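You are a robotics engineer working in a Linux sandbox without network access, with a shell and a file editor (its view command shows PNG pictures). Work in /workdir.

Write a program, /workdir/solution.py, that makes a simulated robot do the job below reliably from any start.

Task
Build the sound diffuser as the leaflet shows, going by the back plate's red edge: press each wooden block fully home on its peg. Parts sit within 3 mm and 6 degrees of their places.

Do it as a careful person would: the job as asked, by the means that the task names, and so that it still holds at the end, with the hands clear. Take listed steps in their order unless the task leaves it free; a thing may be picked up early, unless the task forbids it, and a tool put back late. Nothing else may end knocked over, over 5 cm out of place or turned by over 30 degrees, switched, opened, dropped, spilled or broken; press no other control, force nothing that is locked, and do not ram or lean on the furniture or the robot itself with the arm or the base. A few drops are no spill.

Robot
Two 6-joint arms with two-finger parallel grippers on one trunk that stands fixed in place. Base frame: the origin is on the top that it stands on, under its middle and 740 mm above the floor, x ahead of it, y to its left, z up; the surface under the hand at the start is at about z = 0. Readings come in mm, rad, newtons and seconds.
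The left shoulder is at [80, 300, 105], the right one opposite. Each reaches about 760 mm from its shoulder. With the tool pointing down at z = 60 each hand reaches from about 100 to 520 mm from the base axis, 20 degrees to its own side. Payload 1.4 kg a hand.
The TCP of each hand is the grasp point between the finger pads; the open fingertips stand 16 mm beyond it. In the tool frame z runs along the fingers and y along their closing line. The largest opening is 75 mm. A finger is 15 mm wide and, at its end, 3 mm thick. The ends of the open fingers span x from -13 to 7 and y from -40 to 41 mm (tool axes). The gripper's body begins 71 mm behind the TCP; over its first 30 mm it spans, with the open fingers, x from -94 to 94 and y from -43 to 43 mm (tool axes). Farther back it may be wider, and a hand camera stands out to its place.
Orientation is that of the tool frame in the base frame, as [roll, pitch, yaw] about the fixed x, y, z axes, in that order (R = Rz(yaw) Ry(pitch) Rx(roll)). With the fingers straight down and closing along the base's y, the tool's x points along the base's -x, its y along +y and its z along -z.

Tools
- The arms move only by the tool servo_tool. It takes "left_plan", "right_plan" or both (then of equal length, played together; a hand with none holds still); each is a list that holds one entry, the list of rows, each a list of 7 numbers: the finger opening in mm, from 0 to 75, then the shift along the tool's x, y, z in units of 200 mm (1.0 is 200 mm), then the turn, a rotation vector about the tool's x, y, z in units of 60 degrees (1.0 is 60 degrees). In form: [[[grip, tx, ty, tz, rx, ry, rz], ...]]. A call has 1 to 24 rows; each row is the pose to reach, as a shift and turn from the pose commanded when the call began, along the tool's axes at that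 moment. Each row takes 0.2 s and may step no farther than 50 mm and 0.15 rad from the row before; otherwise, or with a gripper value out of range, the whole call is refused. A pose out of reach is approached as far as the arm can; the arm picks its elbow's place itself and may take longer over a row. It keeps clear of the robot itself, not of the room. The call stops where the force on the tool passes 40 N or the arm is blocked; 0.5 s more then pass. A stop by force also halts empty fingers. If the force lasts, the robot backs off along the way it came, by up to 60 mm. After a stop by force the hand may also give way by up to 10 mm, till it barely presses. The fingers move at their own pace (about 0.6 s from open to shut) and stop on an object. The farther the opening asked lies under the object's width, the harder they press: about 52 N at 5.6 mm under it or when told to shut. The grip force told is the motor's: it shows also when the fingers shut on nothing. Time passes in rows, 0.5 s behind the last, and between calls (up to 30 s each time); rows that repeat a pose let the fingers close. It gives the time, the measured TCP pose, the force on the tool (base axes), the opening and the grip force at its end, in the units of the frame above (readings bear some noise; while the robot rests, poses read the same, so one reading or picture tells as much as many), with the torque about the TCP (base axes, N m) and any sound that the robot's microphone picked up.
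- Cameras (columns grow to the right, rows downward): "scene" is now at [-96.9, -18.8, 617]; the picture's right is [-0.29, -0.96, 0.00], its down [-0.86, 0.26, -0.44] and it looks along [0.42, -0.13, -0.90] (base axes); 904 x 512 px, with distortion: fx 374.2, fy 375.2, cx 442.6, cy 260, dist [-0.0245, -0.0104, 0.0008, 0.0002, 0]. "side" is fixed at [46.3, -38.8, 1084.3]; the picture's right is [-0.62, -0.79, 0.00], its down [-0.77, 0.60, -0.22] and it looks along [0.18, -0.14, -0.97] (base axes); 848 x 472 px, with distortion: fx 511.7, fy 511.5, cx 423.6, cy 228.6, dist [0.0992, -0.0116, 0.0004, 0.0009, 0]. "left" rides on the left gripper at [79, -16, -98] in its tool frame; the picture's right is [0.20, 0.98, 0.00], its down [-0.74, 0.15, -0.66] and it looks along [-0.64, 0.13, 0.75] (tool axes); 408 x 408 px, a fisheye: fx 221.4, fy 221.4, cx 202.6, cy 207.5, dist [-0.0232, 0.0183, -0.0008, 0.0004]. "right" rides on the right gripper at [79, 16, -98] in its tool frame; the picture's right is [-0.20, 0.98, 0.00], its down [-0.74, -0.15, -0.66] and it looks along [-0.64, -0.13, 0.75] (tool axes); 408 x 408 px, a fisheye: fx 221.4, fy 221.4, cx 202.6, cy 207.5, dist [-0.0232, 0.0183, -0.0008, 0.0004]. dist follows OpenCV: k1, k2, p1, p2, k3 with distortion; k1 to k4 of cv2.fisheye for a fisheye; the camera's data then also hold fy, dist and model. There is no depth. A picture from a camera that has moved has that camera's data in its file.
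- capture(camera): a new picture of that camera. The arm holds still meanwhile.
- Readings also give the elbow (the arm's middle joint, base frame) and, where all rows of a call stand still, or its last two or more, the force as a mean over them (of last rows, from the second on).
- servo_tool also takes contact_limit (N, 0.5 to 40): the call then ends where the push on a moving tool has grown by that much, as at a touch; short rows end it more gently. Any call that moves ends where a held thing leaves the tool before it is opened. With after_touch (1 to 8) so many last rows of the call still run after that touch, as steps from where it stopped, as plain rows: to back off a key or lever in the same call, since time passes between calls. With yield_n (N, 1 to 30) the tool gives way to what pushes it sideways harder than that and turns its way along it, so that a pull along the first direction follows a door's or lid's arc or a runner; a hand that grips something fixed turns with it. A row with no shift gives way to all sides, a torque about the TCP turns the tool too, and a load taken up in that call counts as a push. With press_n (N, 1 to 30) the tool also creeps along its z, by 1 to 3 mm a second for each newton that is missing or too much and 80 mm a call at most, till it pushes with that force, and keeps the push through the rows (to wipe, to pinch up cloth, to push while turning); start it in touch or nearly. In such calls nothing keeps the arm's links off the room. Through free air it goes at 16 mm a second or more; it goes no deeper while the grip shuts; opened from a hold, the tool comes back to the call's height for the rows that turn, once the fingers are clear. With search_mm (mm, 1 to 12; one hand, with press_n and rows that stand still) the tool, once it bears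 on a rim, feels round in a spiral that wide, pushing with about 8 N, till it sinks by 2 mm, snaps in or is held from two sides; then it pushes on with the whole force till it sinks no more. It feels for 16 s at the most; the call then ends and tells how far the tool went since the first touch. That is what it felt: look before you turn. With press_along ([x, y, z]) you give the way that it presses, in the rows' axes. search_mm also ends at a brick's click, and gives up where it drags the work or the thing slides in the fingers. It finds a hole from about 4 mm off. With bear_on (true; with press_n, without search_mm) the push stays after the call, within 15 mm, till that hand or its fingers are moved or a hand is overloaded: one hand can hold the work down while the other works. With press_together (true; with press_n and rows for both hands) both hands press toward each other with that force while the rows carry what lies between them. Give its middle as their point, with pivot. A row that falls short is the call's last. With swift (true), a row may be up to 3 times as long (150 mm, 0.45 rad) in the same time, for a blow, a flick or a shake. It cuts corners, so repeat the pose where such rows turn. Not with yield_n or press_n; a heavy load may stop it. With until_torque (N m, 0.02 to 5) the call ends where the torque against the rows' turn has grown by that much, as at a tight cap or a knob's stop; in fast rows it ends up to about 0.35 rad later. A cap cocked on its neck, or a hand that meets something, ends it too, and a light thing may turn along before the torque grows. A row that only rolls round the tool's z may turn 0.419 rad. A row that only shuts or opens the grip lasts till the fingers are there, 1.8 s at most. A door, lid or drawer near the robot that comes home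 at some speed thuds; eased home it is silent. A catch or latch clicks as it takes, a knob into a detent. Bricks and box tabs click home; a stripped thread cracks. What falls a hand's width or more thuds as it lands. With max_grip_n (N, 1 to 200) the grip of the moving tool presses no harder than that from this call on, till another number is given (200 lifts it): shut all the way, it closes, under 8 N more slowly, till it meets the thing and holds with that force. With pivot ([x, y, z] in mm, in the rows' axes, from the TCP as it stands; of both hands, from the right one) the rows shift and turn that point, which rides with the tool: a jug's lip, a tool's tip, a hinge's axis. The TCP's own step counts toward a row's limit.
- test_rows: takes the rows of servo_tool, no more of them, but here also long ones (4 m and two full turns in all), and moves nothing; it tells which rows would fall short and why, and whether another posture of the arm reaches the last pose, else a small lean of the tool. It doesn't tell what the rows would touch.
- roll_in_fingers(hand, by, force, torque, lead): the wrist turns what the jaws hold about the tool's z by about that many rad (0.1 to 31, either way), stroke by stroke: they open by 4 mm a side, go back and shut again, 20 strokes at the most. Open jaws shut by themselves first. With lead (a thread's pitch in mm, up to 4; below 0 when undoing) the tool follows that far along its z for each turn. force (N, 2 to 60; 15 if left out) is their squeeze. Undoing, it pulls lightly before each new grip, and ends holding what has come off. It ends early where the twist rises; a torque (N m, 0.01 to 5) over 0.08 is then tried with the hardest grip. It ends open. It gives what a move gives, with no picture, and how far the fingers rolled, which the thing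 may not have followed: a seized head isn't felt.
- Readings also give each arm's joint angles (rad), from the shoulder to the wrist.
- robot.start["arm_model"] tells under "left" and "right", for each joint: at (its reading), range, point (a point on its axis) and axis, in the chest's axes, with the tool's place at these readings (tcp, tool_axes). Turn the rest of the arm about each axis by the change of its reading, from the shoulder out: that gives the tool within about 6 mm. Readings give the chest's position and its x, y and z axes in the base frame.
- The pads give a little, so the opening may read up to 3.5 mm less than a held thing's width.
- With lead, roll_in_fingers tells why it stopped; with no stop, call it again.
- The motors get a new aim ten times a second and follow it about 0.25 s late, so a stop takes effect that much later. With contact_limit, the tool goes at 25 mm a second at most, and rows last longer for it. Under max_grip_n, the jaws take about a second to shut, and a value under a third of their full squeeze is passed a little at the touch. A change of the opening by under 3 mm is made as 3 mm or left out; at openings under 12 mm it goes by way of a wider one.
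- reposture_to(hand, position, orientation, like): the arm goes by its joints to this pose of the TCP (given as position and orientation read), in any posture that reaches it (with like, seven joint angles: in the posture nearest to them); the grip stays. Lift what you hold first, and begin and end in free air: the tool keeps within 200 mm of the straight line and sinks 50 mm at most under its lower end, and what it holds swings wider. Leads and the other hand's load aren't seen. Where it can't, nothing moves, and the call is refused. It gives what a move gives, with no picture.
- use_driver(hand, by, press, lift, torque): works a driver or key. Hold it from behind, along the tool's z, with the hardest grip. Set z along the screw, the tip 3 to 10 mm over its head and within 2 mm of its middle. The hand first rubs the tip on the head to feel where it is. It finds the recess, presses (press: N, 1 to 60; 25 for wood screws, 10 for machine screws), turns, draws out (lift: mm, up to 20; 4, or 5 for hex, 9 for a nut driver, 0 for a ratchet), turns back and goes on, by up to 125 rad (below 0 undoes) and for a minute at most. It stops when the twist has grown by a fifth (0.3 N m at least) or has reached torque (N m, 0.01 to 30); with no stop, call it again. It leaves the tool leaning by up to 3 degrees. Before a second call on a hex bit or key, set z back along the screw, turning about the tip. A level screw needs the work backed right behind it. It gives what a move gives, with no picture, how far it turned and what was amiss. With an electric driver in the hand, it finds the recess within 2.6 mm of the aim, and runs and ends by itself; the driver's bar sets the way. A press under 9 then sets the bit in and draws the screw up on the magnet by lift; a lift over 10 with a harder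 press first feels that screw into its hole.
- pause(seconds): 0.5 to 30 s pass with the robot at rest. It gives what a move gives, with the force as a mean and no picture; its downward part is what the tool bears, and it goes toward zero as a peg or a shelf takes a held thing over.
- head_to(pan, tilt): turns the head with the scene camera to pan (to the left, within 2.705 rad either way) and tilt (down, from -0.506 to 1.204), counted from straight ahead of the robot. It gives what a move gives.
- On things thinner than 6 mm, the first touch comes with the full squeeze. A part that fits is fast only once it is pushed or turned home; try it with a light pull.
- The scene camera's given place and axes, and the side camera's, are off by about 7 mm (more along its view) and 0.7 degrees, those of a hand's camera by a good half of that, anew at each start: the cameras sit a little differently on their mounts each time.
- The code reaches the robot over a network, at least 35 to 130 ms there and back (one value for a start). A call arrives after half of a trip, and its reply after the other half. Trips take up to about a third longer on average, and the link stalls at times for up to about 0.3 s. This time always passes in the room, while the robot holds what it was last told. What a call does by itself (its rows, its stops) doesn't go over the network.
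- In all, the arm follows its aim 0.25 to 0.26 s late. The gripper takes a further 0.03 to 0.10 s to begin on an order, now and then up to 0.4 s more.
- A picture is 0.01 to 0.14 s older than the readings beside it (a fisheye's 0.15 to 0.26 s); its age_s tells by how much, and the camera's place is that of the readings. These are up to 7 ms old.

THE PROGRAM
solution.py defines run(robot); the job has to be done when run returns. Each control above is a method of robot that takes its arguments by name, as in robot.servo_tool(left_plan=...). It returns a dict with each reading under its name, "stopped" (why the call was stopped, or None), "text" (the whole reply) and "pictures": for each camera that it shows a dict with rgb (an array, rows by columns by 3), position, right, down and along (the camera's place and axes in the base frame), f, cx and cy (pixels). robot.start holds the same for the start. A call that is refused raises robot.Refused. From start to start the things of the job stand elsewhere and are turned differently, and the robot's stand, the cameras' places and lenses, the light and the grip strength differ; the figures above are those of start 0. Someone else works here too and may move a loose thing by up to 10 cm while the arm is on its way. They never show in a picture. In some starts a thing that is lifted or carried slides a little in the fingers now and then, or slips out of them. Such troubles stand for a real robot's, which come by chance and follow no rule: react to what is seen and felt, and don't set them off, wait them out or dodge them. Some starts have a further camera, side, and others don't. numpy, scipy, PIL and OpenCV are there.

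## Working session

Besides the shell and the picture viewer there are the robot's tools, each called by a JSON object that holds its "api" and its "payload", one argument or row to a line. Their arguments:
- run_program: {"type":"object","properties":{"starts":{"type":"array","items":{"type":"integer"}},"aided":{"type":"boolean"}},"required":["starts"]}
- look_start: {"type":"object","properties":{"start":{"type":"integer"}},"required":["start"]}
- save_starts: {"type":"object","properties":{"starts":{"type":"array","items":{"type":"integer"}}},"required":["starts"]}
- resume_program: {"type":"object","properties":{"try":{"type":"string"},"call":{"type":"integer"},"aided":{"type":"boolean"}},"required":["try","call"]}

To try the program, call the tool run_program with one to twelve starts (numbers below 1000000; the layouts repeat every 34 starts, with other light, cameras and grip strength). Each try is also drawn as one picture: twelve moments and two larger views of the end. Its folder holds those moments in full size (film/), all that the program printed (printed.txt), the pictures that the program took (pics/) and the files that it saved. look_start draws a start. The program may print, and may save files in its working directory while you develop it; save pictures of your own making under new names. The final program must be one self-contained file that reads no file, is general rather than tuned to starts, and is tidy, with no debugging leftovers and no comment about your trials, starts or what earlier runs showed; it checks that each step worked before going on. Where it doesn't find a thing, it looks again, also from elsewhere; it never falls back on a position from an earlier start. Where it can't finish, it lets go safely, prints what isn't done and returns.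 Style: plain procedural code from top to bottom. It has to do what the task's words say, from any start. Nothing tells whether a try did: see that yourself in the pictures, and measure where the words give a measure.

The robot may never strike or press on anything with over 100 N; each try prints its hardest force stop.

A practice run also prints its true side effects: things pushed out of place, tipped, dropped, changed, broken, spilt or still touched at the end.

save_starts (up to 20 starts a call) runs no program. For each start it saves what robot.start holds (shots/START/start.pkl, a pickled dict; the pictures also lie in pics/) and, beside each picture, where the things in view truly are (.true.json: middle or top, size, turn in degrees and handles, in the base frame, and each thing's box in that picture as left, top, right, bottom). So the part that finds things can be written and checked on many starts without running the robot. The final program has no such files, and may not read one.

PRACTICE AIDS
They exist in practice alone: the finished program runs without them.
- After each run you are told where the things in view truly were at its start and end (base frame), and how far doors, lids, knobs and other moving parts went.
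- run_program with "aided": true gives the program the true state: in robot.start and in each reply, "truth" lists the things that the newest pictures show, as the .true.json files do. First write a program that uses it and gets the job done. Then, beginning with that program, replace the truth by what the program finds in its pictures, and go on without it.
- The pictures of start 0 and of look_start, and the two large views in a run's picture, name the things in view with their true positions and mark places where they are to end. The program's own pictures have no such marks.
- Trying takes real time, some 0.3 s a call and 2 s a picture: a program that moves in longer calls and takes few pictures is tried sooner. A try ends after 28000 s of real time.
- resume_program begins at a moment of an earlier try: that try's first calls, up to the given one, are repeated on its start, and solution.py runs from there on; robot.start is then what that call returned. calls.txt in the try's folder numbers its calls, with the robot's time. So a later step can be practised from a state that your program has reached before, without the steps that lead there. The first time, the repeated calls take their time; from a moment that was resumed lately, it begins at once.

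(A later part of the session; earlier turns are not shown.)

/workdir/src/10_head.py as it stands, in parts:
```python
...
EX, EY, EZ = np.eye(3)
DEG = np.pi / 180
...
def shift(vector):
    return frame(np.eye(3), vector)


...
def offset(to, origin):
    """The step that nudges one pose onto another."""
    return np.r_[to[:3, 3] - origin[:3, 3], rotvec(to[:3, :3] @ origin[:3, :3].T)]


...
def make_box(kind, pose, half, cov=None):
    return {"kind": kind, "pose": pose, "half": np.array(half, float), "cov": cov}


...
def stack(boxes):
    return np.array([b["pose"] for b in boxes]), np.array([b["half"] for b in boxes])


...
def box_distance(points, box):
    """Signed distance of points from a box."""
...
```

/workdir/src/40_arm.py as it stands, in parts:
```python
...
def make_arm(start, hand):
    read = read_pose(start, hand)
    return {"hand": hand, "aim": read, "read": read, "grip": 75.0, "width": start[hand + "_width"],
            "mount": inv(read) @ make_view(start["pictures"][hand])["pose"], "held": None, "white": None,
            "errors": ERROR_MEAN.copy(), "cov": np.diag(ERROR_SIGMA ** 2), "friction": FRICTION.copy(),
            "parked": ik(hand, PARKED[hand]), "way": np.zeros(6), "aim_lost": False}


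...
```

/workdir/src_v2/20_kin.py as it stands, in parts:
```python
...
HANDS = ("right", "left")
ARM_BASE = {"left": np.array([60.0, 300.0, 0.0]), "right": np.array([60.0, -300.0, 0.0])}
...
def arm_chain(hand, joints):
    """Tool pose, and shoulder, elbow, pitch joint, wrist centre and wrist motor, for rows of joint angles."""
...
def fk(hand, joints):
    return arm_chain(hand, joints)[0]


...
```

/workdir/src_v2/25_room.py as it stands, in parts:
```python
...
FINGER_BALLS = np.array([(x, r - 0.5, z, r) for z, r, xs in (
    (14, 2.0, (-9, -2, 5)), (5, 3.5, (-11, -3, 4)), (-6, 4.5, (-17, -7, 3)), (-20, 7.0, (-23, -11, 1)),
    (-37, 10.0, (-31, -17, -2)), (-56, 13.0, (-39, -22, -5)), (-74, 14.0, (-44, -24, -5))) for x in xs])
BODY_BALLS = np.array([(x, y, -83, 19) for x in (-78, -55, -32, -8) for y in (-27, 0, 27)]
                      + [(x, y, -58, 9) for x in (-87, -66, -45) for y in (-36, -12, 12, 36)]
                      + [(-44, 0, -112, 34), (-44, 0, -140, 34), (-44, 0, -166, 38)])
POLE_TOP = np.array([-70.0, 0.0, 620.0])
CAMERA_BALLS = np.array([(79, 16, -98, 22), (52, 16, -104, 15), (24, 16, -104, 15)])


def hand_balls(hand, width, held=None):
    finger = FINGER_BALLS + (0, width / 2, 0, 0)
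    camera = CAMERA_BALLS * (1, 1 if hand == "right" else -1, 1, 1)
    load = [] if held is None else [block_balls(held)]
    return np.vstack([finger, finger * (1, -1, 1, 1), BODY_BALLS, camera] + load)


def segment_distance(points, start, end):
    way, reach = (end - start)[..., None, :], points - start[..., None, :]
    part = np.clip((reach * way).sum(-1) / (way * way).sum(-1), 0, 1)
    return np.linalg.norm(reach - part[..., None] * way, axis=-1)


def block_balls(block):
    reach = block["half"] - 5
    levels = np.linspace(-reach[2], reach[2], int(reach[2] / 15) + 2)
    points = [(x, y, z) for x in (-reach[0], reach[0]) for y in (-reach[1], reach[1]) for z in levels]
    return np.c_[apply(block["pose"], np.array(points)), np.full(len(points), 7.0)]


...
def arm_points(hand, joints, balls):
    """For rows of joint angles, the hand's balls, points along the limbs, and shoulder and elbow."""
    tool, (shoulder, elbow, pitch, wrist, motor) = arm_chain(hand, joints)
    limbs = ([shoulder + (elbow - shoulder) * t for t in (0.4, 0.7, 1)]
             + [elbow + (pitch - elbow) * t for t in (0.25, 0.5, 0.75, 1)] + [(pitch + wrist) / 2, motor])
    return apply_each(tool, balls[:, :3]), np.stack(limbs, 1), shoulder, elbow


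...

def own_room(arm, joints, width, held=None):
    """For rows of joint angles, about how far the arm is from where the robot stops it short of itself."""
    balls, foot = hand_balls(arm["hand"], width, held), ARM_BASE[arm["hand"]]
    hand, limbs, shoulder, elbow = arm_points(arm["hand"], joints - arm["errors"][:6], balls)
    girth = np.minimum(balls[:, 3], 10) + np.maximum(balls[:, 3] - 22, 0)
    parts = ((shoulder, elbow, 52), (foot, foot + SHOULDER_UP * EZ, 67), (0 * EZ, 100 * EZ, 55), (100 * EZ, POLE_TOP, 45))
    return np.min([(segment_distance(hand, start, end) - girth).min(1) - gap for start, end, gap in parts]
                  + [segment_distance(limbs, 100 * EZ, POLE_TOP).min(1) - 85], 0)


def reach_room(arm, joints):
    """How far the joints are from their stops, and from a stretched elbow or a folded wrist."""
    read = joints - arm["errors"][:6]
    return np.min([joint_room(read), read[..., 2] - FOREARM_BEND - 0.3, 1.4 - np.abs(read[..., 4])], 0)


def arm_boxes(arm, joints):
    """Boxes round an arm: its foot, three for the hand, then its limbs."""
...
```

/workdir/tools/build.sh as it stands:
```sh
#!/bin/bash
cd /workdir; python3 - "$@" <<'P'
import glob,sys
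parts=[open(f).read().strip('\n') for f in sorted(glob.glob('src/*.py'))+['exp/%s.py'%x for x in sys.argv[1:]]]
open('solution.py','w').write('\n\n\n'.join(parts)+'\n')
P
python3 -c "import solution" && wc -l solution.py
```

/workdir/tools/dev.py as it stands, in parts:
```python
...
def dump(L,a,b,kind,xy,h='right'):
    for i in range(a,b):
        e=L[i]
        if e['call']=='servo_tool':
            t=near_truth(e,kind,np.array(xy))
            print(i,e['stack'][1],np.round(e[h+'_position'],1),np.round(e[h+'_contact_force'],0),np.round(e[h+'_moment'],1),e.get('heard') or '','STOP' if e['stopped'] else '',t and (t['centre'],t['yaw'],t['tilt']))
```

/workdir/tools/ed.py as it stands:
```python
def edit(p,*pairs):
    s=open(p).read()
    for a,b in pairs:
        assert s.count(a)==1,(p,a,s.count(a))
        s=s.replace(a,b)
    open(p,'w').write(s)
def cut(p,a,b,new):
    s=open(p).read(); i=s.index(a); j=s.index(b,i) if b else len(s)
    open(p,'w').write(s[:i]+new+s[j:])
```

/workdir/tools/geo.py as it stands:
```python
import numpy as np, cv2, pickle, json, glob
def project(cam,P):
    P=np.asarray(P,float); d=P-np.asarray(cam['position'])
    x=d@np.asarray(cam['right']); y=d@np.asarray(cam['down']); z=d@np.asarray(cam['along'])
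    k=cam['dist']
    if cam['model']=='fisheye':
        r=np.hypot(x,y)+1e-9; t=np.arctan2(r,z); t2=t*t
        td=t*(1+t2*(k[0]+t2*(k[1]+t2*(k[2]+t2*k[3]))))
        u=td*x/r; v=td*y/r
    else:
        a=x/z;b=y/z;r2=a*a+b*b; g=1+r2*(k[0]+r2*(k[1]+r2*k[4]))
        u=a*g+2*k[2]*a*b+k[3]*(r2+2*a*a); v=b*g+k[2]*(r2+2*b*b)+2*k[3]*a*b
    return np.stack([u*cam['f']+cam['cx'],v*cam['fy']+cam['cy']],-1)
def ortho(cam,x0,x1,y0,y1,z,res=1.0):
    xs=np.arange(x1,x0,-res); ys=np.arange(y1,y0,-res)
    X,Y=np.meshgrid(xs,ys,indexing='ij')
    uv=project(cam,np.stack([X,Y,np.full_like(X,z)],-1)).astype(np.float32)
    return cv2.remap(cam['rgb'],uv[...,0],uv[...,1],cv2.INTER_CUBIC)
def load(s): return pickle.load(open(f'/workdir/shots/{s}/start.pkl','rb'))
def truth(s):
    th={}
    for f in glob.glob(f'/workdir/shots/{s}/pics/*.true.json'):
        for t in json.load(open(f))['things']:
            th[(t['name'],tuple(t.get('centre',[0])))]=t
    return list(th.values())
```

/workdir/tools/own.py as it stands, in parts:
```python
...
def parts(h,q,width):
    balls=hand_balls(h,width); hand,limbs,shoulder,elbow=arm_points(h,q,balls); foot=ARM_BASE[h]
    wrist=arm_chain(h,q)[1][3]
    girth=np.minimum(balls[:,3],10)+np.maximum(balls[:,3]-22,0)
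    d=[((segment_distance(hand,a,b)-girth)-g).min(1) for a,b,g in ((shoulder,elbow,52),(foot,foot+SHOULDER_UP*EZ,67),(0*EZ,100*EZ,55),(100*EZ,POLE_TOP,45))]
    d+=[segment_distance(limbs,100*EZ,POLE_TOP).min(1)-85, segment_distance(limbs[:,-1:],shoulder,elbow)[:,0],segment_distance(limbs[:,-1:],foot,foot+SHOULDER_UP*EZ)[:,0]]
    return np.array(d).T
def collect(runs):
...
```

```bash
cd /workdir && tools/build.sh && cat > tools/own2.py <<'P'
import sys; sys.path.insert(0,'tools')
from dev import *
from own import parts
import re
np.set_printoptions(precision=0)
def data():
    o=pickle.load(open('runs/017_start0/own.pkl','rb'))
    OK=[];BAD=[];OTH=[]
    for hand,path,iq,t in o:
        if t.startswith('every row'):
            OK+=[(hand,q,iq) for q in path[8:]]; continue
        m=re.search(r"\(row (\d+): (.*?); short by ([\d.]+) mm and ([\d.]+) rad",t)
        if not m: continue
        k=int(m.group(1))-1
        first=int(re.search(r"fall short: row (\d+)",t).group(1))-1
        OK+=[(hand,q,iq) for q in path[8:first]]
        if k!=first or k==0: continue
        if "body" in m.group(2) or "other arm" in m.group(2):
            T=fk(hand,path[k-1:k+1]); step=offset(T[1],T[0]); back=float(m.group(3))/np.linalg.norm(step[:3]); back2=float(m.group(4))/np.linalg.norm(step[3:])
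            (BAD if 'body' in m.group(2) else OTH).append((hand,path[k],iq,path[k-1],back,back2,np.linalg.norm(step[:3])))
    return OK,BAD,OTH
if __name__=='__main__':
    OK,BAD,OTH=data(); print(len(OK),len(BAD),len(OTH))
    print(np.array([b[4:] for b in BAD[:40]]).round(2).tolist())
    ok=np.concatenate([parts(h,np.array([q for hh,q,_ in OK if hh==h]),60) for h in HANDS])
    print('ok percentiles'); print(np.percentile(ok,[0,0.1,0.5,1,2],axis=0))
    for b in BAD[:70]:
        print(b[0][0],parts(b[0],b[1][None],60)[0],parts(b[0],b[3][None],60)[0],b[1]/DEG,'%.2f'%b[4])
P
python3 tools/own2.py
```

```text
1902 solution.py
34111 732 218
[[1.2, 1.29, 14.98], [0.98, 245.88, 15.27], [0.78, 0.87, 15.46], [0.5, 0.45, 14.0], [0.92, 0.85, 18.56], [0.24, 0.0, 16.42], [0.23, 0.0, 17.66], [0.31, 0.0, 16.15], [0.87, 1.14, 15.0], [0.18, 0.0, 16.66], [0.78, 117.36, 15.41], [1.14, 1.1, 20.22], [0.82, 0.77, 20.71], [1.0, 0.97, 15.01], [1.06, 1.18, 16.07], [1.02, 0.96, 17.73], [0.75, 0.86, 18.66], [1.06, 1.48, 14.11], [0.33, 0.0, 18.19], [0.38, 0.67, 15.7], [0.63, 0.77, 18.95], [1.12, 1.47, 17.8], [0.96, 1.01, 17.64], [0.37, 0.0, 13.55], [0.63, 0.0, 12.79], [1.09, 1.42, 18.27], [1.19, 1.53, 12.61], [0.79, 118.47, 21.51], [0.26, 0.0, 19.0], [0.88, 0.0, 15.96], [0.23, 0.29, 17.51], [0.33, 0.0, 18.11], [0.54, 0.0, 14.94], [0.72, 0.0, 16.65], [1.05, 1.21, 22.89], [0.48, 0.44, 14.68], [0.92, 0.63, 15.14], [0.92, 0.65, 19.49], [1.11, 1.07, 17.05], [1.08, 0.99, 19.36]]
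ok percentiles
[[-13. -23. -27. -52. -61. 117. 134.]
 [ -3.  -4. -18. -30. -32. 140. 156.]
 [  4.   5.  -9. -17. -10. 158. 174.]
 [  9.  11.  -2.  -9.   3. 171. 187.]
 [ 16.  19.   8.   3.  19. 185. 200.]]
r [-10.  -9. 301. 310.  82. 191. 207.] [  1.   4. 314. 322.  91. 203. 220.] [-78. -39. 140.  79.  29. -84.] 1.20
r [ 25.  26. 135. 145. 224. 191. 208.] [ 35.  38. 144. 154. 223. 205. 223.] [ 10. -33. 145.  66.  63. -82.] 0.98
r [ 11.  11.  88. 100. 201. 191. 209.] [ 21.  23.  88.  99. 203. 205. 223.] [ 38. -27. 143.  69.  26.  48.] 0.78
r [ 28.  30. 324. 335. 278. 209. 231.] [ 37.  40. 336. 347. 277. 220. 245.] [-82.  19. 136.  78.  38.  31.] 0.50
r [ 19.  22. 338. 348.  82. 166. 183.] [ 30.  35. 350. 360.  90. 183. 199.] [ -89.  -42.  155.   52.    4. -114.] 0.92
r [ -2.  -1. 267. 277. 128. 174. 185.] [  6.   8. 274. 284. 128. 190. 202.] [-32. -58. 148.  69. -42.  57.] 0.24
r [115. 115. -16. -17.  12. 234. 252.] [125. 128. -13. -18.   1. 249. 270.] [105. -28. 156. -10. -44.  -0.] 0.23
r [  7.  11. 255. 263.  90. 202. 217.] [ 21.  22. 268. 275.  98. 215. 231.] [-54. -41. 142.  68.  -5.  30.] 0.31
r [ -2.  -1. 274. 279.  61. 187. 198.] [ 12.  13. 288. 292.  66. 201. 214.] [-52. -58. 143.  74.  31. -94.] 0.87
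r [  7.   8. 181. 191. 225. 203. 223.] [ 20.  23. 186. 196. 225. 215. 237.] [ 20. -15. 141.  68.   9. -70.] 0.18
r [113. 118.  14.  26. 114. 303. 344.] [120. 125.  28.  39. 123. 307. 351.] [ 65.  -4. 125.  33.  36. -17.] 0.78
r [  4.   3. 299. 311. 149. 155. 172.] [ 18.  19. 312. 322. 153. 173. 190.] [-121.  -43.  156.   56.   11.  108.] 1.14
r [ 34.  32. 326. 335. 189. 154. 174.] [ 45.  44. 342. 349. 193. 174. 194.] [-125.  -21.  160.   45.   59.   59.] 0.82
r [ 43.  28. 345. 360. 259. 244. 275.] [ 55.  44. 361. 376. 259. 252. 286.] [-81.   8. 128.  73.   9.  24.] 1.00
r [ -4.  -5. 306. 305. 169. 163. 179.] [  6.   7. 317. 315. 171. 179. 195.] [-20. -38. 148.  74. -43. -99.] 1.06
r [ -0.   4. 297. 307. 168. 219. 236.] [ 12.  17. 306. 316. 171. 234. 252.] [-23. -33. 146.  43.  28. -27.] 1.02
r [ 18.  18. 299. 302. 145. 140. 155.] [ 37.  36. 310. 310. 147. 158. 173.] [-124.  -61.  165.   38.   27.  110.] 0.75
r [ -2.  -8. 268. 252. 228. 225. 235.] [  8.   4. 273. 256. 228. 237. 250.] [ 13. -60. 140.  57. -22. -13.] 1.06
r [ 49.  40. 349. 364. 138. 187. 205.] [ 58.  53. 361. 374. 144. 203. 221.] [-101.  -29.  155.   38.   52.  -64.] 0.33
r [ -3.  -3. 267. 263. 197. 133. 146.] [  6.   4. 276. 270. 197. 150. 163.] [-10. -56. 152.  82. -65.  92.] 0.38
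r [ -1.   4. 272. 282. 174. 180. 198.] [ 15.  20. 283. 293. 178. 196. 214.] [-23. -28. 147.  67.  -4.  99.] 0.63
r [206. 350.  87.  96.  -7. 322. 516.] [206. 351.  91. 101.   3. 322. 516.] [ 92.  40.  68.  58. -34.  68.] 1.12
r [-13. -14. 179. 189. 164. 185. 198.] [ -3.  -3. 173. 182. 162. 202. 215.] [ 55. -52. 146.  65. -34.  42.] 0.96
r [204. 220.   4. -28.  21. 322. 395.] [207. 231.  13. -16.  29. 325. 405.] [ 87.  -2. 107.  49. -33.  59.] 0.37
r [171. 180. -10. -25.  23. 306. 360.] [180. 190.  -0. -16.  35. 310. 370.] [ 86.  -5. 114.  55. -36.  78.] 0.63
r [ -3.   0. 267. 277.   9. 147. 160.] [  4.   9. 275. 285.  17. 165. 177.] [-71. -65. 159.  52.   5.  32.] 1.09
r [122. 128. -32. -26.  -3. 300. 346.] [127. 135. -27. -23.   6. 304. 354.] [ 91. -11. 118.  53.  -5.  30.] 1.19
r [106. 111.  35.  30. 116. 268. 288.] [120. 124.  56.  45. 122. 281. 305.] [ 67. -36. 143.   8.  30.  -7.] 0.79
r [245. 396. 152. 144.  30. 337. 522.] [245. 395. 155. 150.  40. 337. 521.] [ 84.  36.  84.   5. -38.  24.] 0.26
r [  9.  11. 329. 339.  62. 202. 217.] [ 16.  21. 338. 348.  70. 218. 232.] [-65. -46. 153.  32.  10. -20.] 0.88
r [  7.   4. 318. 322. 171. 148. 166.] [ 18.  16. 328. 334. 175. 167. 185.] [-123.  -29.  152.   73.   54.   37.] 0.23
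r [ 18.  17. 309. 312.  72. 139. 154.] [ 29.  29. 321. 321.  77. 157. 171.] [-103.  -60.  162.   47.   59.  -79.] 0.33
r [228. 324.  65.  75.  27. 335. 462.] [227. 322.  72.  82.  36. 335. 461.] [ 85.  24.  95.  36. -13.  81.] 0.54
r [  7.   7. 150. 158. 216. 203. 214.] [ 16.  17. 157. 163. 217. 220. 232.] [ 30. -59. 152.  34.  24.   3.] 0.72
r [106. 111. -30. -13. 126. 225. 245.] [121. 126. -18.  -5. 135. 239. 260.] [ 60. -13. 156.   1.  53. 103.] 1.05
r [ 40.  45. 361. 371. 257. 206. 228.] [ 50.  56. 372. 382. 257. 219. 243.] [-117.   12.  139.   72.   47.   38.] 0.48
r [ -7.   2. 275. 283. 202. 236. 259.] [  5.  13. 282. 290. 204. 246. 271.] [-16. -17. 135.  61.   6.  -8.] 0.92
r [-19. -19. 204. 212. 188.  99. 116.] [  2.   0. 205. 210. 188. 118. 134.] [ 42. -62. 167.  60. -67.  95.] 0.92
r [  3.   3. 262. 272. 218. 203. 220.] [ 10.  13. 269. 279. 218. 218. 235.] [  2. -36. 151.  39.   8. -28.] 1.11
r [  9.   6. 272. 282. 156. 190. 205.] [ 15.  17. 285. 294. 157. 208. 223.] [-24. -46. 155.  36.  44. -32.] 1.08
r [ -2.  -5. 236. 244. 226. 154. 173.] [  7.   6. 242. 248. 226. 172. 191.] [ 21. -22. 153.  66. -45. -30.] 0.38
r [ 15.  13. 304. 314. 215. 150. 170.] [ 22.  26. 319. 329. 218. 172. 192.] [-16. -11. 156.  57. -61. -28.] 0.38
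r [ -5.  13. 304. 310. 188. 218. 240.] [  4.  22. 317. 322. 194. 231. 255.] [-96. -14. 137.  68.  20.  -0.] 0.82
r [  4.   8. 246. 256. 208. 199. 219.] [ 19.  24. 257. 267. 210. 212. 234.] [ -9. -17. 139.  76.  -2. 100.] 0.27
r [ -6.  -7.  76.  87. 220. 121. 135.] [  0.   2.  79.  89. 221. 139. 153.] [ 24. -62. 162.  61.  45.  99.] 0.56
r [ 13.  14. 201. 210. 226. 198. 211.] [ 19.  22. 209. 217. 227. 214. 227.] [ 13. -54. 155.  28.  27.  -0.] 0.58
r [ -5.  -1. 231. 239. 167. 184. 199.] [ 10.  14. 243. 251. 167. 199. 214.] [ -20.  -45.  143.   74.   23. -100.] 0.79
r [ 36.  38. 339. 348. 163. 158. 178.] [ 54.  53. 354. 361. 168. 176. 195.] [-114.  -27.  162.   36.   41.   89.] 1.05
r [ 79. 107.  23.  27.  80. 301. 365.] [ 85. 113.  29.  35.  88. 304. 371.] [ 75.  -4. 108.  67.  14. -18.] 0.69
r [ 77.  78. -20.  -4. 114. 231. 253.] [ 90.  92. -18.  -5. 124. 241. 266.] [ 62.  -6. 138.  58.  45.  92.] 0.69
r [  3.  -4. 212. 222. 212. 141. 161.] [ 13.  10. 215. 225. 217. 160. 180.] [ 30.  -3. 155.  67. -51. -47.] 0.82
r [112. 127. -19.  -9.   9. 298. 355.] [116. 131. -13.  -3.  20. 300. 360.] [ 87.  12. 112.  64. -13.  32.] 0.85
r [183. 354. 100. 110.  48. 304. 529.] [184. 359. 109. 118.  58. 305. 531.] [ 80.  49.  52.  78.  12. 105.] 0.80
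r [-15.   7. 135. 141. 191. 210. 229.] [ -8.  21. 133. 140. 193. 221. 242.] [ 42. -35. 135.  79.  17.  -2.] 0.73
r [156. 157. -23. -14.  10. 273. 299.] [164. 166.  -9.  -2.  18. 282. 311.] [ 87. -12. 143.   3. -11.  26.] 0.18
r [  2.   5. 191. 202. 223. 213. 229.] [ 14.  18. 201. 212. 223. 228. 246.] [  9. -34. 148.  42.  41. -30.] 1.05
r [173. 350.  71.  69.  31. 300. 546.] [175. 351.  81.  74.  42. 302. 548.] [84. 52. 41. 81. -7. 44.] 0.12
r [ -2. -12. 209. 219. 183. 190. 201.] [  4.  -3. 216. 225. 183. 207. 217.] [-15. -63. 150.  49.  20.   9.] 0.63
r [ 31.  26. 329. 331.  23. 161. 175.] [ 34.  32. 341. 339.  29. 179. 192.] [-64. -64. 164.  25. -37.  19.] 0.17
r [ -7.  -3.  94.  93.  51. 209. 232.] [  6.  10.  83.  82.  43. 219. 243.] [101. -29. 133.  86.  -4.  80.] 0.73
r [ 14.  15. 333. 343.  68. 203. 218.] [ 21.  25. 343. 353.  78. 218. 234.] [-83. -44. 153.  32. -23.  10.] 0.37
r [ -2.  -3. 146. 128. 222. 193. 203.] [ 12.  12. 152. 130. 223. 207. 218.] [ 27. -61. 140.  76.   0.  95.] 0.55
r [ 38.  39. 357. 367. 243. 204. 225.] [ 51.  54. 371. 381. 244. 220. 242.] [-112.    2.  143.   62.   45.   36.] 0.16
r [  4.  -9. 229. 231. 218. 140. 154.] [  5.  -1. 234. 233. 219. 158. 172.] [ 25. -62. 161.  50. -56.  42.] 0.33
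r [  4.   6. 289. 296. 101. 201. 219.] [ 21.  22. 303. 309. 109. 213. 233.] [-55. -37. 136.  83.  24.  91.] 0.40
r [241. 452. 204. 213.  46. 338. 578.] [240. 451. 209. 219.  56. 338. 577.] [ 80.  55.  58.  17. -23.  26.] 0.81
r [ 51.  45. 343. 352. 218. 172. 192.] [ 62.  61. 358. 366. 221. 190. 210.] [-125.   -9.  156.   45.   61.   88.] 1.01
r [ 68.  71.  -5. -23.  96. 248. 263.] [ 79.  82.   2. -18.  98. 260. 278.] [ 75. -41. 147.  16.  33.   2.] 0.73
r [ -3.  -3. 151. 137. 229. 198. 214.] [  9.  10. 156. 140. 228. 211. 229.] [ 19. -38. 139.  76.  16.  48.] 0.42
r [ 33.  25. 343. 355.  67. 187. 202.] [ 37.  35. 353. 364.  76. 203. 219.] [-63. -45. 158.  26. -52.  17.] 1.03
```

```bash
cd /workdir && cat > tools/own3.py <<'P'
import sys; sys.path.insert(0,'tools')
from dev import *
from own2 import data,parts
from scipy.optimize import least_squares
np.set_printoptions(precision=0,suppress=True,linewidth=200)
OK,BAD,OTH=data()
def prep(items):
    T=[];C=[];F=[];S=[]
    for h,q in items:
        t,c=arm_chain(h,q); T.append(t); C.append(c); F.append(ARM_BASE[h]); S.append(1 if h=='right' else -1)
    return np.array(T),np.array(C),np.array(F),np.array(S)
ok=[(h,q) for h,q,_ in OK]
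P=np.array([0.]*len(ok))
for h in HANDS:
    i=[n for n,(hh,q) in enumerate(ok) if hh==h]; P[i]=parts(h,np.array([ok[n][1] for n in i]),60)[:,:5].min(1)
ok=[o for o,p in zip(ok,P) if p<45]
bad=[(b[0],b[1]) for b in BAD]; edge=[(b[0],b[1]+(b[3]-b[1])*min(b[4],1)) for b in BAD]
D=prep(ok+bad+edge); n1,n2=len(ok),len(ok)+len(bad); print(n1,len(bad))
def boxd(p,c,half):
    e=np.abs(p-c)-half
    return np.linalg.norm(np.maximum(e,0),axis=-1)+np.minimum(e.max(-1),0)
X0=dict(finger=[(-3,2,14,3),(-8,6,-15,8),(-20,10,-45,12)],body=[(-80,30,-62,14),(-80,30,-90,14),(-5,30,-90,14),(-44,0,-120,35),(-44,0,-166,38)],cam=[(79,16,-98,22),(40,16,-104,15)],
  upper=[0,1,48],foot=[0,105,60],plate=[0,45,110,25],trunk=[0,60,60,100],pole=[0,100,-70,620,45],limb=[40,40,40,40])
keys=list(X0); shapes=[np.array(X0[k]).shape for k in keys]
x0=np.concatenate([np.ravel(X0[k]) for k in keys]).astype(float)
scale=np.full(len(x0),20.); 
def unpack(x):
    o={};i=0
    for k,s in zip(keys,shapes): n=int(np.prod(s)); o[k]=x[i:i+n].reshape(s); i+=n
    return o
u=unpack(scale); u['upper'][:2]=0.1
def model(x,D,full=False):
    m=unpack(x); T,C,F,S=D
    f=m['finger']+(0,30,0,0); B=np.vstack([f,f*(1,-1,1,1),m['body'],m['body'][:3]*(1,-1,1,1),m['cam']])
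    loc=np.tile(B[:,:3],(len(T),1,1)); loc[:,-2:,1]*=S[:,None]
    pts=loc@T[:,:3,:3].transpose(0,2,1)+T[:,None,:3,3]; r=B[:,3]
    sh,el,pi,wr,mo=C.transpose(1,0,2)
    limbs=np.stack([el+(pi-el)*t for t in (0,0.2,0.4,0.6,0.8,1)]+[(pi+wr)/2,mo],1); lr=m['limb'][[0,1,1,1,1,2,2,3]]
    al=np.concatenate([pts,limbs],1); ar=np.r_[r,lr]
    up=m['upper']; po=m['pole']
    d=[segment_distance(pts,sh+(el-sh)*up[0],sh+(el-sh)*up[1])-r-up[2],
       segment_distance(pts,F+m['foot'][0]*EZ,F+m['foot'][1]*EZ)-r-m['foot'][2],
       boxd(pts,(F+m['plate'][0]*EX)[:,None],m['plate'][1:])-r,
       boxd(al,m['trunk'][0]*EX,m['trunk'][1:])-ar,
       segment_distance(al,np.array([po[0],0,po[1]]),np.array([po[2],0,po[3]]))-ar-po[4]]
    if full: return np.array([a.min(1) for a in d]).T,np.array([a.argmin(1) for a in d]).T
    return np.min([a.min(1) for a in d],0)
def res(x):
    r=model(x,D)
    return np.r_[np.minimum(r[:n1],0),np.maximum(r[n1:n2],0),0.4*(r[n2:]-2),1.5*(x-x0)/scale]
if __name__=='__main__':
    s=least_squares(res,x0,x_scale=scale,loss='soft_l1',f_scale=4,max_nfev=40,diff_step=None)
    for k,v in unpack(s.x).items(): print(k,v.round(2 if k=='upper' else 0).tolist())
    r=model(s.x,D); print('ok',np.percentile(r[:n1],[0,.1,.5,1,2,5]),'bad',np.percentile(r[n1:n2],[50,80,90,95,99,100]),'edge',np.percentile(r[n2:],[1,5,25,50,75,95,99]))
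    pickle.dump(s.x,open('/tmp/ownfit.pkl','wb'))
    d,a=model(s.x,D,True)
    for i in np.argsort(-r[n1:n2])[:25]: print('bad',bad[i][0][0],bad[i][1]/DEG,d[n1+i],a[n1+i],D[0][n1+i][:3,3],D[1][n1+i][3])
    for i in np.argsort(r[:n1])[:15]: print('ok',ok[i][0][0],ok[i][1]/DEG,d[i],a[i],D[0][i][:3,3])
P
OMP_NUM_THREADS=1 timeout 550 python3 tools/own3.py
```

```text
7247 732
finger [[-2.0, 13.0, 9.0, -28.0], [-9.0, 4.0, -23.0, -20.0], [-18.0, 14.0, -46.0, -20.0]]
body [[-78.0, 49.0, -60.0, -19.0], [-90.0, 23.0, -83.0, -24.0], [-2.0, 50.0, -61.0, -22.0], [-45.0, -1.0, -152.0, -8.0], [-43.0, 20.0, -80.0, -1.0]]
cam [[81.0, 17.0, -112.0, -21.0], [26.0, -77.0, -131.0, -80.0]]
upper [-0.02, 1.0, 81.83]
foot [-0.0, 112.0, 84.0]
plate [-46.0, 122.0, 135.0, 92.0]
trunk [5.0, 65.0, 76.0, 130.0]
pole [2.0, 151.0, -324.0, 530.0, 51.0]
limb [32.0, 89.0, 27.0, 7.0]
ok [-51. -27. -11.  -7.  -3.   1.] bad [-4.  1.  9. 23. 47. 64.] edge [-14.  -6.  -0.   3.   6.  32.  55.]
bad l [-71.  43.  70.  43. -36. -75.] [235. 395. 340.  88.  64.] [ 9 15  8 17 18] [ 101. -226.   87.] [ 215. -152.  192.]
bad r [ 76. -29. 129.  21.  12. -15.] [125. 140. 121.  87.  61.] [14 14 14  0  0] [114.  23. 196.] [ 109. -100.  316.]
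bad r [ 76. -29. 129.  21.  12. -15.] [125. 140. 121.  87.  61.] [14 14 14  0  0] [114.  23. 196.] [ 109. -100.  316.]
bad l [-72.  44.  69.  48. -32. -87.] [231. 396. 339.  84.  59.] [ 9  8  6 18 18] [  99. -226.   75.] [ 207. -153.  187.]
bad l [-72.  40.  81.  14. -40.  15.] [255. 368. 304.  73.  56.] [ 9 14 14 20 18] [ 139. -250.   55.] [ 212. -158.  181.]
bad r [ 72.  32.  93.  24.  34. 103.] [250. 364. 304.  71.  55.] [ 9  9  9 20 19] [ 92. 214.  82.] [194. 111. 174.]
bad r [ 72.  32.  93.  24.  34. 103.] [250. 364. 304.  71.  55.] [ 9  9  9 20 19] [ 92. 214.  82.] [194. 111. 174.]
bad l [-78.  37.  74.  38. -28.  59.] [239. 389. 321.  86.  48.] [ 9 14 14 20 18] [ 125. -231.   68.] [ 154. -157.  221.]
bad l [-77.  40.  72.  34. -29.  52.] [243. 395. 327.  78.  46.] [ 9 14 14 20 18] [ 138. -245.   56.] [ 170. -168.  207.]
bad r [ 69.  62.  43.  86.  48. 111.] [170. 362. 302.  51.  43.] [11 11 11 17 17] [ 93. 215.  72.] [234. 160. 153.]
bad r [78. 31. 87. 27.  2. 27.] [250. 333. 282.  40.  46.] [ 9 14 14 14 19] [139. 201.  55.] [151. 133. 213.]
bad l [-76.  40.  80.  19. -17. -17.] [256. 360. 307.  58.  40.] [ 9 14 14 20 18] [ 131. -249.   37.] [ 173. -167.  182.]
bad r [ 67. -36. 143.   8.  30.  -7.] [ 93. 111.  75.  67.  39.] [14 14 14  0  0] [104.   4. 165.] [ 132. -130.  269.]
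bad r [ 67. -36. 143.   8.  30.  -7.] [ 93. 111.  75.  67.  39.] [14 14 14  0  0] [104.   4. 165.] [ 132. -130.  269.]
bad l [-88.  15.  92.  41. -26.  71.] [236. 323. 276.  50.  38.] [ 9 13 14 13 20] [  39. -155.  128.] [ 72. -79. 279.]
bad r [ 63. -43. 150.  11.  34. -11.] [59. 79. 42. 44. 38.] [14 14 14  0  0] [101. -28. 143.] [ 131. -161.  248.]
bad r [ 63. -43. 150.  11.  34. -11.] [59. 79. 42. 44. 38.] [14 14 14  0  0] [101. -28. 143.] [ 131. -161.  248.]
bad l [-82.  36.  73.  35. -11.  49.] [244. 378. 313.  87.  38.] [ 9 14 14 20 18] [ 135. -242.   82.] [ 125. -166.  236.]
bad r [ 78.  -5. 128.  30.  -7. -22.] [108. 125.  67.  37.  61.] [14 14 14  6  6] [161.  -7.  59.] [118. -37. 223.]
bad l [-82.  35.  76.  42.  -6. -97.] [238. 394. 336.  84.  37.] [ 9  6  6 20 19] [  71. -239.   87.] [ 121. -151.  227.]
bad l [-79.  46.  61.  43. -16. -22.] [216. 365. 316.  73.  35.] [14 14 14 14 18] [ 102. -244.   59.] [ 154. -190.  214.]
bad r [ 60. -18. 139.  15.  41. -13.] [ 94. 113.  53.  35.  59.] [14 14 14  0  0] [118.   3. 104.] [ 176. -100.  230.]
bad l [ -70.   67.   30.   83.  -35. -113.] [180. 393. 331.  38.  34.] [ 6  6  6 17 17] [ 117. -243.   46.] [ 233. -184.  159.]
bad l [-69.  13. 107.  43. -54.  89.] [218. 265. 210.  33.  45.] [ 9 11 13  3 11] [ 97. -94.  92.] [184. -19. 220.]
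bad l [ -77.   50.   53.   77.  -27. -101.] [194. 358. 301.  64.  32.] [ 9  6  6 17 17] [  55. -198.   73.] [ 164. -164.  202.]
ok l [-95.  53.  61.  82.  52.  52.] [128. 326. 271.  18. -51.] [14 13 13 19 18] [ 177. -124.   84.]
ok l [-93.  51.  61.  81.  51.  51.] [127. 327. 271.  32. -38.] [14 13 13 19 18] [ 188. -122.   95.]
ok r [ 95.  19. 110.  -5. -29.  42.] [260. 337. 296.  49. -37.] [ 9  9  9 20 20] [ 74. 209.  86.]
ok r [ 93.  21. 108.  16. -46.  45.] [246. 307. 256.  25. -35.] [ 9 15 15 14 20] [133. 141.  48.]
ok l [-89.  26. 107.  -2.  60. -15.] [258. 321. 268.  22. -33.] [ 9 14 14 20 20] [ 207. -148.   72.]
ok r [ 83.  29. 115.  82. -16.   4.] [ 29.  74.  21.  -7. -29.] [14  0  0 20 20] [ 122. -166.   41.]
ok l [-90.  29. 101.  67.  35.  18.] [100. 173. 133.  15. -28.] [14 14 14 23 20] [169.  25.  43.]
ok r [ 93.  18. 110.  -3. -28.  41.] [260. 338. 298.  54. -27.] [ 9  9  9 20 20] [ 89. 208.  90.]
ok r [ 91.  21. 108.  17. -45.  44.] [246. 308. 256.  25. -25.] [ 9 15 15 14 20] [145. 139.  53.]
ok l [-91.  49.  61.  80.  50.  50.] [127. 328. 272.  45. -24.] [14 13 13 19 18] [ 200. -120.  106.]
ok l [-87.  26. 107.  -0.  59. -14.] [258. 320. 267.  28. -22.] [ 9 14 14 20 20] [ 219. -145.   77.]
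ok l [-93.  21. 103.  42.  26.  69.] [214. 275. 220.   8. -22.] [14 13 13 11 20] [152. -91.  62.]
ok l [-93.  21. 103.  42.  26.  69.] [214. 275. 220.   8. -22.] [14 13 13 11 20] [152. -91.  62.]
ok r [ 91.  16. 115.  -5. -23.  30.] [255. 318. 266.  25. -21.] [ 9  9 14 14 20] [ 97. 184.  72.]
ok l [117.  12. 125.  80.  -9.   5.] [  7.  47. -21. 298. 282.] [14  0  0 17 17] [ 32. 405.  59.]
```

```bash
cd /workdir && python3 - <<'P'
import sys; sys.path.insert(0,'tools')
from ed import edit
edit('tools/own3.py',
("       segment_distance(pts,F+m['foot'][0]*EZ,F+m['foot'][1]*EZ)-r-m['foot'][2],\n       boxd(pts,(F+m['plate'][0]*EX)[:,None],m['plate'][1:])-r,",
 "       np.minimum(*[segment_distance(pts,G+m['foot'][0]*EZ,G+m['foot'][1]*EZ) for G in (F,F*(1,-1,1))])-r-m['foot'][2],\n       np.minimum(*[boxd(pts,(G+m['plate'][0]*EX)[:,None],m['plate'][1:]) for G in (F,F*(1,-1,1))])-r,"),
("u=unpack(scale); u['upper'][:2]=0.1","u=unpack(scale); u['upper'][:2]=0.1; u['finger'][:]=3; u['body'][:]=5; u['cam'][:]=5; u['limb'][:]=5"),
("if p<45]","if p<45 or o[1][0]*(1 if o[0]=='right' else -1)>1.1]"),
("loss='soft_l1',f_scale=4,","loss='soft_l1',f_scale=8,"),
("1.5*(x-x0)/scale","3*(x-x0)/scale"))
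P
OMP_NUM_THREADS=1 timeout 570 python3 tools/own3.py
```

```text
14129 732
finger [[-1.0, 13.0, 17.0, -7.0], [-12.0, 4.0, -23.0, 6.0], [-8.0, 15.0, -50.0, 6.0]]
body [[-77.0, 44.0, -60.0, 8.0], [-77.0, 25.0, -85.0, 2.0], [-16.0, 41.0, -67.0, 13.0], [-41.0, 1.0, -118.0, 18.0], [-45.0, -1.0, -168.0, 21.0]]
cam [[80.0, 18.0, -111.0, 3.0], [41.0, 11.0, -101.0, -1.0]]
upper [-0.02, 1.0, 58.2]
foot [0.0, 130.0, 51.0]
plate [5.0, 46.0, 116.0, 67.0]
trunk [-6.0, 54.0, 52.0, 98.0]
pole [8.0, 121.0, -204.0, 595.0, 27.0]
limb [40.0, 40.0, 37.0, 26.0]
ok [-13.  -7.  -3.  -1.   1.   6.] bad [-5. -0.  2.  5. 35. 66.] edge [-11.  -6.  -1.   2.   5.  11.  48.]
bad r [ 76. -29. 129.  21.  12. -15.] [126. 144. 129.  95.  66.] [14 14 14  0  2] [114.  23. 196.] [ 109. -100.  316.]
bad r [ 76. -29. 129.  21.  12. -15.] [126. 144. 129.  95.  66.] [14 14 14  0  2] [114.  23. 196.] [ 109. -100.  316.]
bad l [-88.  15.  92.  41. -26.  71.] [220.  56.  71.  64.  61.] [10  0  0  5 11] [  39. -155.  128.] [ 72. -79. 279.]
bad r [ 78.  -5. 128.  30.  -7. -22.] [108. 134.  78.  47.  56.] [14 14 14  8  6] [161.  -7.  59.] [118. -37. 223.]
bad r [ 67. -36. 143.   8.  30.  -7.] [ 94. 119.  83.  74.  46.] [14 14 14  0  0] [104.   4. 165.] [ 132. -130.  269.]
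bad r [ 67. -36. 143.   8.  30.  -7.] [ 94. 119.  83.  74.  46.] [14 14 14  0  0] [104.   4. 165.] [ 132. -130.  269.]
bad r [ 60. -18. 139.  15.  41. -13.] [ 95. 123.  62.  35.  47.] [14 14 14  0  0] [118.   3. 104.] [ 176. -100.  230.]
bad r [ 63. -43. 150.  11.  34. -11.] [60. 89. 48. 51. 35.] [14 14 14  0  0] [101. -28. 143.] [ 131. -161.  248.]
bad r [ 63. -43. 150.  11.  34. -11.] [60. 89. 48. 51. 35.] [14 14 14  0  0] [101. -28. 143.] [ 131. -161.  248.]
bad l [-69.  13. 107.  43. -54.  89.] [208. 120.  59.  32.  52.] [10  0  0  3 11] [ 97. -94.  92.] [184. -19. 220.]
bad r [ 79. -18. 123.  59.  11. -12.] [ 46.  67. 113.  37.  32.] [14 14  0  0  6] [ 77. -85. 106.] [100. -92. 277.]
bad r [ 76.   6. 113.  28.  26.  -9.] [170. 146.  93.  31.  46.] [14  6  3  1  2] [90. 83. 86.] [143.  21. 238.]
bad l [-75.  -7. 113.  68. -38.  84.] [136. 162. 131.  27.  42.] [13 13  3  3  0] [ 65.  31. 125.] [126.  60. 284.]
bad r [ 75.  -4. 108.  67.  14. -18.] [ 77. 119. 147.  26.  49.] [14 14  0  0  0] [ 98. -53. 124.] [129. -44. 293.]
bad r [ 75.  -4. 108.  67.  14. -18.] [ 77. 119. 147.  26.  49.] [14 14  0  0  0] [ 98. -53. 124.] [129. -44. 293.]
bad r [ -1. -43. 135.  78.  41. -95.] [ 25.  35.  61. 199. 218.] [2 8 0 6 6] [ 192. -227.  123.] [ 160. -301.  275.]
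bad l [-63. -13. 136.  53. -54. 100.] [ 96. 122.  72.  25.  49.] [13 13 13  0  1] [63. 52. 74.] [153. 116. 206.]
bad r [ 92.   8. 104.  56. -27. -13.] [118. 164. 135.  36.  24.] [14 14  6  2  8] [133.  13. 110.] [ 49.  20. 260.]
bad l [-71. -16. 122.  57. -44.  87.] [135. 154. 131.  22.  45.] [13 13  5  3  3] [ 69.  24. 135.] [133.  92. 279.]
bad r [ 67.   5. 120.  54.  24. -24.] [ 75. 105.  72.  21.  46.] [14 14 14  0  6] [107. -57.  42.] [168. -42. 202.]
bad r [81. 27. 94. 48. 19. -8.] [167.  97.  38.  20.  48.] [14  6 11  8 14] [71. 86. 27.] [121.  91. 192.]
bad r [ 10. -33. 145.  66.  63. -82.] [ 20.  47.  49. 122. 161.] [14 14 14  0  0] [ 164. -152.  102.] [ 188. -278.  217.]
bad r [ 65.  -4. 125.  33.  36. -17.] [107. 133.  78.  19.  44.] [14 14 14  0  1] [105.   7.  77.] [175. -50. 224.]
bad r [ 62. -25. 138.  37.  32. -23.] [37. 64. 52. 19. 62.] [14 14 14  0  0] [104. -61.  88.] [ 152. -131.  238.]
bad r [75. 27. 95. 72. 13. 82.] [177. 163.  96.  14.  43.] [13  8  8  3  5] [63. 28. 39.] [151.  50. 186.]
ok l [-72. -12. 131.  42. -21. -10.] [ 71.  91.  87. -13.  24.] [14 14 14  3  4] [68. 48. 71.]
ok l [-68. -29. 160.  -7. -36.  12.] [ 78.  95.  27. -12.  31.] [14 14 14  3  4] [75. 17. 64.]
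ok r [ 53.  11. 139.  68.  62.  68.] [ 63.  82.  16. -10.  32.] [11 11 11  0  0] [ 23. -71. 101.]
ok r [ 94. -40. 132.  77. -19.  -3.] [-10.  23.  36. 111. 111.] [14 14  0  6  6] [ 109. -195.  126.]
ok r [ 93.   8. 102.  66. -12.  -1.] [ 95. 148. 147.  -1.  -9.] [14 14 14  0  8] [ 78. -21.  98.]
ok r [ 94. -11. 125.  20. -54.  47.] [197. 183. 142.  33.  -9.] [10  0  0 14 14] [154.  46. 159.]
ok r [ 64.  11. 126.  25.  53.  92.] [190. 147.  88.  -9.  37.] [10  0  0  3  5] [61. 63. 95.]
ok l [-76. -19. 136.  29. -16. -13.] [ 78. 101.  73.  -9.  13.] [14 14 14  3  4] [72. 25. 77.]
ok r [-76. -58. 170.  19.  20. -49.] [ 18.  33.  -9. 115.  48.] [10 10 14 16 16] [ 133. -498.   28.]
ok r [ 56. -22. 165.  22.  56.  94.] [37. 64. 11. -8. 48.] [10 10 11  0  0] [ 14. -80.  67.]
ok r [ 86.   7. 121.   9. -33.  34.] [217. 125.  54.  -8.  34.] [10  6  0 14 14] [158. 106.  71.]
ok r [ 98. -35. 144.  27. -14.   5.] [43. 71. 47. -8.  6.] [14 14 14  0  6] [ 62. -46.  99.]
ok r [103. -18. 152.   6. -55.  26.] [112. 128.  60.  -7.  21.] [14 14 14  8  8] [127. -32.  62.]
ok r [ 82.  -1. 114.  68.   2.  43.] [119. 145.  87.  -7.   9.] [5 5 3 0 2] [ 53. -71.  90.]
ok l [-74. -24. 154. -12. -37.  32.] [128. 144.  89.  -7.   7.] [10 10 14  3  4] [ 71. -27.  99.]
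```

```bash
cd /workdir && cat > tools/own4.py <<'P'
import sys; sys.path.insert(0,'tools')
from dev import *
from own2 import data,parts
np.set_printoptions(precision=0,suppress=True,linewidth=200)
OK,BAD,OTH=data()
start=pickle.load(open('shots/0/start.pkl','rb'))
arms={h:make_arm(start,h) for h in HANDS}
# other arm
def other(h,q,iq):
    a=arms[h]; o=arms[HANDS[1-HANDS.index(h)]]
    balls=hand_balls(h,60); hand,limbs,_,_=arm_points(h,q[None],balls)
    B=arm_boxes(o,iq)
    d=np.array([[ (box_distance(hand[0],b)-balls[:,3]).min(), (box_distance(limbs[0],b)-42).min()] for b in B])
    return d
E=[]
for b in OTH:
    d=other(b[0],b[1]+(b[3]-b[1])*min(b[4],1),b[2]); i=np.unravel_index(d.argmin(),d.shape); E.append((d.min(),i))
import collections
g=collections.defaultdict(list)
for d,i in E: g[tuple(map(int,i))].append(d)
for k,v in sorted(g.items()): print(k,len(v),np.percentile(v,[0,10,50,90,100]))
g=collections.defaultdict(list)
for h,q,iq in OK:
    if q[0]*(1 if h=='right' else -1)>1.1:
        d=other(h,q,iq); i=np.unravel_index(d.argmin(),d.shape); g[tuple(map(int,i))].append(d.min())
for k,v in sorted(g.items()): print('ok',k,len(v),np.percentile(v,[0,1,5,10]))
P
OMP_NUM_THREADS=1 timeout 570 python3 tools/own4.py
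```

```text
(0, 0) 24 [-2.  2.  9. 11. 35.]
(3, 0) 2 [-21. -21. -21. -21. -21.]
(3, 1) 3 [-0. -0. -0.  4.  5.]
(4, 0) 104 [-21. -12.  -4.   6.  20.]
(4, 1) 4 [-19. -19. -19.  -3.   3.]
(5, 0) 15 [-24. -16.   0.  19.  39.]
(5, 1) 18 [-31. -22.  -4.   6.  50.]
(6, 0) 15 [-13. -10.  -2.  27.  55.]
(6, 1) 29 [-20. -13.   2.   8.  37.]
(7, 0) 1 [4. 4. 4. 4. 4.]
(7, 1) 3 [10. 14. 27. 39. 43.]
ok (0, 0) 965 [-13.   3.  16.  32.]
ok (0, 1) 26 [ 17.  18.  45. 121.]
ok (1, 0) 483 [ 5. 20. 34. 51.]
ok (1, 1) 50 [51. 54. 63. 74.]
ok (2, 0) 16 [12. 12. 12. 15.]
ok (3, 0) 430 [-21. -15.   4.  14.]
ok (3, 1) 34 [ 9. 10. 11. 11.]
ok (4, 0) 2228 [-18.  -8.   4.  13.]
ok (4, 1) 210 [-29. -10.   1.  12.]
ok (5, 0) 1680 [-22.  -3.  12.  25.]
ok (5, 1) 1351 [-23.   1.  17.  38.]
ok (6, 0) 884 [-13.  -2.  15.  30.]
ok (6, 1) 1775 [-11.   2.  21.  40.]
ok (7, 0) 101 [ 5. 26. 52. 63.]
ok (7, 1) 177 [-5. 12. 29. 46.]
ok (8, 0) 68 [-5. -1. 16. 38.]
ok (8, 1) 87 [23. 23. 33. 55.]
ok (9, 0) 26 [26. 31. 45. 54.]
ok (9, 1) 26 [77. 77. 77. 79.]
```

```bash
cd /workdir && python3 - <<'P'
import sys; sys.path.insert(0,'tools')
from ed import edit,cut
edit('src/25_room.py',
("""POLE_TOP = np.array([-70.0, 0.0, 620.0])
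CAMERA_BALLS = np.array([(79, 16, -98, 22), (52, 16, -104, 15), (24, 16, -104, 15)])
""",
"""CAMERA_BALLS = np.array([(79, 16, -98, 22), (52, 16, -104, 15), (24, 16, -104, 15)])
# The coarser shapes by which the robot keeps clear of itself: fingers, gripper and camera; trunk, feet and mast.
GUARD_BALLS = (np.array([(-1, 13, 17, 0), (-12, 4, -23, 13), (-8, 15, -50, 13)]),
               np.array([(x, side * y, z, r) for side in (1, -1) for x, y, z, r in (
                   (-77, 44, -60, 15), (-77, 25, -85, 9), (-16, 41, -67, 20), (-41, 1, -118, 25), (-45, 1, -168, 28))]),
               np.array([(80, 18, -111, 10)]))
GUARD_BOXES = [make_box("robot", shift((-6, 0, 0)), (47, 45, 91))] + [
    make_box("robot", shift(base + 5 * EX), (39, 109, 60)) for base in ARM_BASE.values()]
MAST = np.array([(8.0, 0, 121), (-204.0, 0, 595)])
"""),
("""def hand_balls(hand, width, held=None):
    finger = FINGER_BALLS + (0, width / 2, 0, 0)
    camera = CAMERA_BALLS * (1, 1 if hand == "right" else -1, 1, 1)
    load = [] if held is None else [block_balls(held)]
    return np.vstack([finger, finger * (1, -1, 1, 1), BODY_BALLS, camera] + load)
""",
"""def hand_balls(hand, width, held, shapes=(FINGER_BALLS, BODY_BALLS, CAMERA_BALLS)):
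    finger = shapes[0] + (0, width / 2, 0, 0)
    camera = shapes[2] * (1, 1 if hand == "right" else -1, 1, 1)
    load = [] if held is None else [block_balls(held)]
    return np.vstack([finger, finger * (1, -1, 1, 1), shapes[1], camera] + load)
"""))
cut('src/25_room.py',"def own_room(","def reach_room(",'''def own_room(arm, joints, width, held=None):
    """For rows of joint angles, about how far the arm is from where the robot stops it short of itself."""
    balls = hand_balls(arm["hand"], width, held, GUARD_BALLS)
    hand, limbs, shoulder, elbow = arm_points(arm["hand"], joints - arm["errors"][:6], balls)
    rods = [(shoulder, elbow, 51), (*MAST, 20)] + [(base, base + 130 * EZ, 44) for base in ARM_BASE.values()]
    gaps = [segment_distance(hand, start, end) - girth for start, end, girth in rods]
    gaps = np.min(gaps + [box_distance(hand, box) for box in GUARD_BOXES], 0) - balls[:, 3]
    return np.minimum(gaps.min(1), segment_distance(limbs[:, :-1], *MAST).min(1) - 67)


''')
P
tools/build.sh && cat > tools/own5.py <<'P'
import sys; sys.path.insert(0,'tools')
from dev import *
from own2 import data
from own import collect
np.set_printoptions(precision=0,suppress=True,linewidth=200)
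OK,BAD,OTH=data()
start=pickle.load(open('shots/0/start.pkl','rb'))
arms={h:make_arm(start,h) for h in HANDS}
def room(items): return np.concatenate([own_room(arms[h],np.array([q for hh,q in items if hh==h]),60) for h in HANDS])
print('ok',np.percentile(room([(h,q) for h,q,_ in OK]),[0,.05,.2,.5,1]))
print('bad',np.percentile(room([b[:2] for b in BAD]),[50,80,90,95,99,100]))
print('edge',np.percentile(room([(b[0],b[1]+(b[3]-b[1])*min(b[4],1)) for b in BAD]),[1,5,25,50,75,95]))
import os
D=collect([r for r in sorted(os.listdir('runs')) if r[:3] in('013','015')])
r=np.array([own_room(arms[d[2]],d[4][None],max(d[5],42) )[0] for d in D]); k=np.array([d[3] for d in D])
print('runs ok',np.sort(r[k=='ok'])[:30]); print('no',np.sort(r[k=='no'])); print('edge',np.sort(r[k=='edge']))
for d,x in zip(D,r):
    if d[3]!='ok' and x>12: print(d[0],d[1],d[2],d[3],x.round(),d[4]/DEG,fk(d[2],d[4])[:3,3],d[6][:150])
P
OMP_NUM_THREADS=1 python3 tools/own5.py
```

```text
1909 solution.py
ok [-14.  -7.  -3.   0.   3.]
bad [-3.  1.  4.  7. 35. 66.]
edge [-11.  -5.   0.   4.   7.  13.]
runs ok [-15. -10.  -8.  -7.  -7.  -7.  -7.  -7.  -6.  -6.  -6.  -5.  -5.  -5.  -4.  -4.  -4.  -3.  -3.  -3.  -3.  -3.  -3.  -3.  -2.  -2.  -2.  -1.  -1.  -1.]
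no [-17. -16. -15. -15. -15. -13. -13. -12. -12. -12. -12. -12. -12. -12. -12. -12. -12. -12. -11. -11. -11. -11. -11. -11. -11. -11. -11. -10. -10.  -9.  -9.  -9.  -9.  -9.  -8.  -7.  -7.  -6.  -6.
  -6.  -6.  -5.  -5.  -5.  -5.  -3.  -2.  -1.  -1.  -1.  -1.  -0.   0.   1.   4.   5.]
edge [-8. -6. -5. -4. -3. -3. -2. -1. -0.  0.  1.  1.  2.  2.  2.  9.  9. 10.]
```

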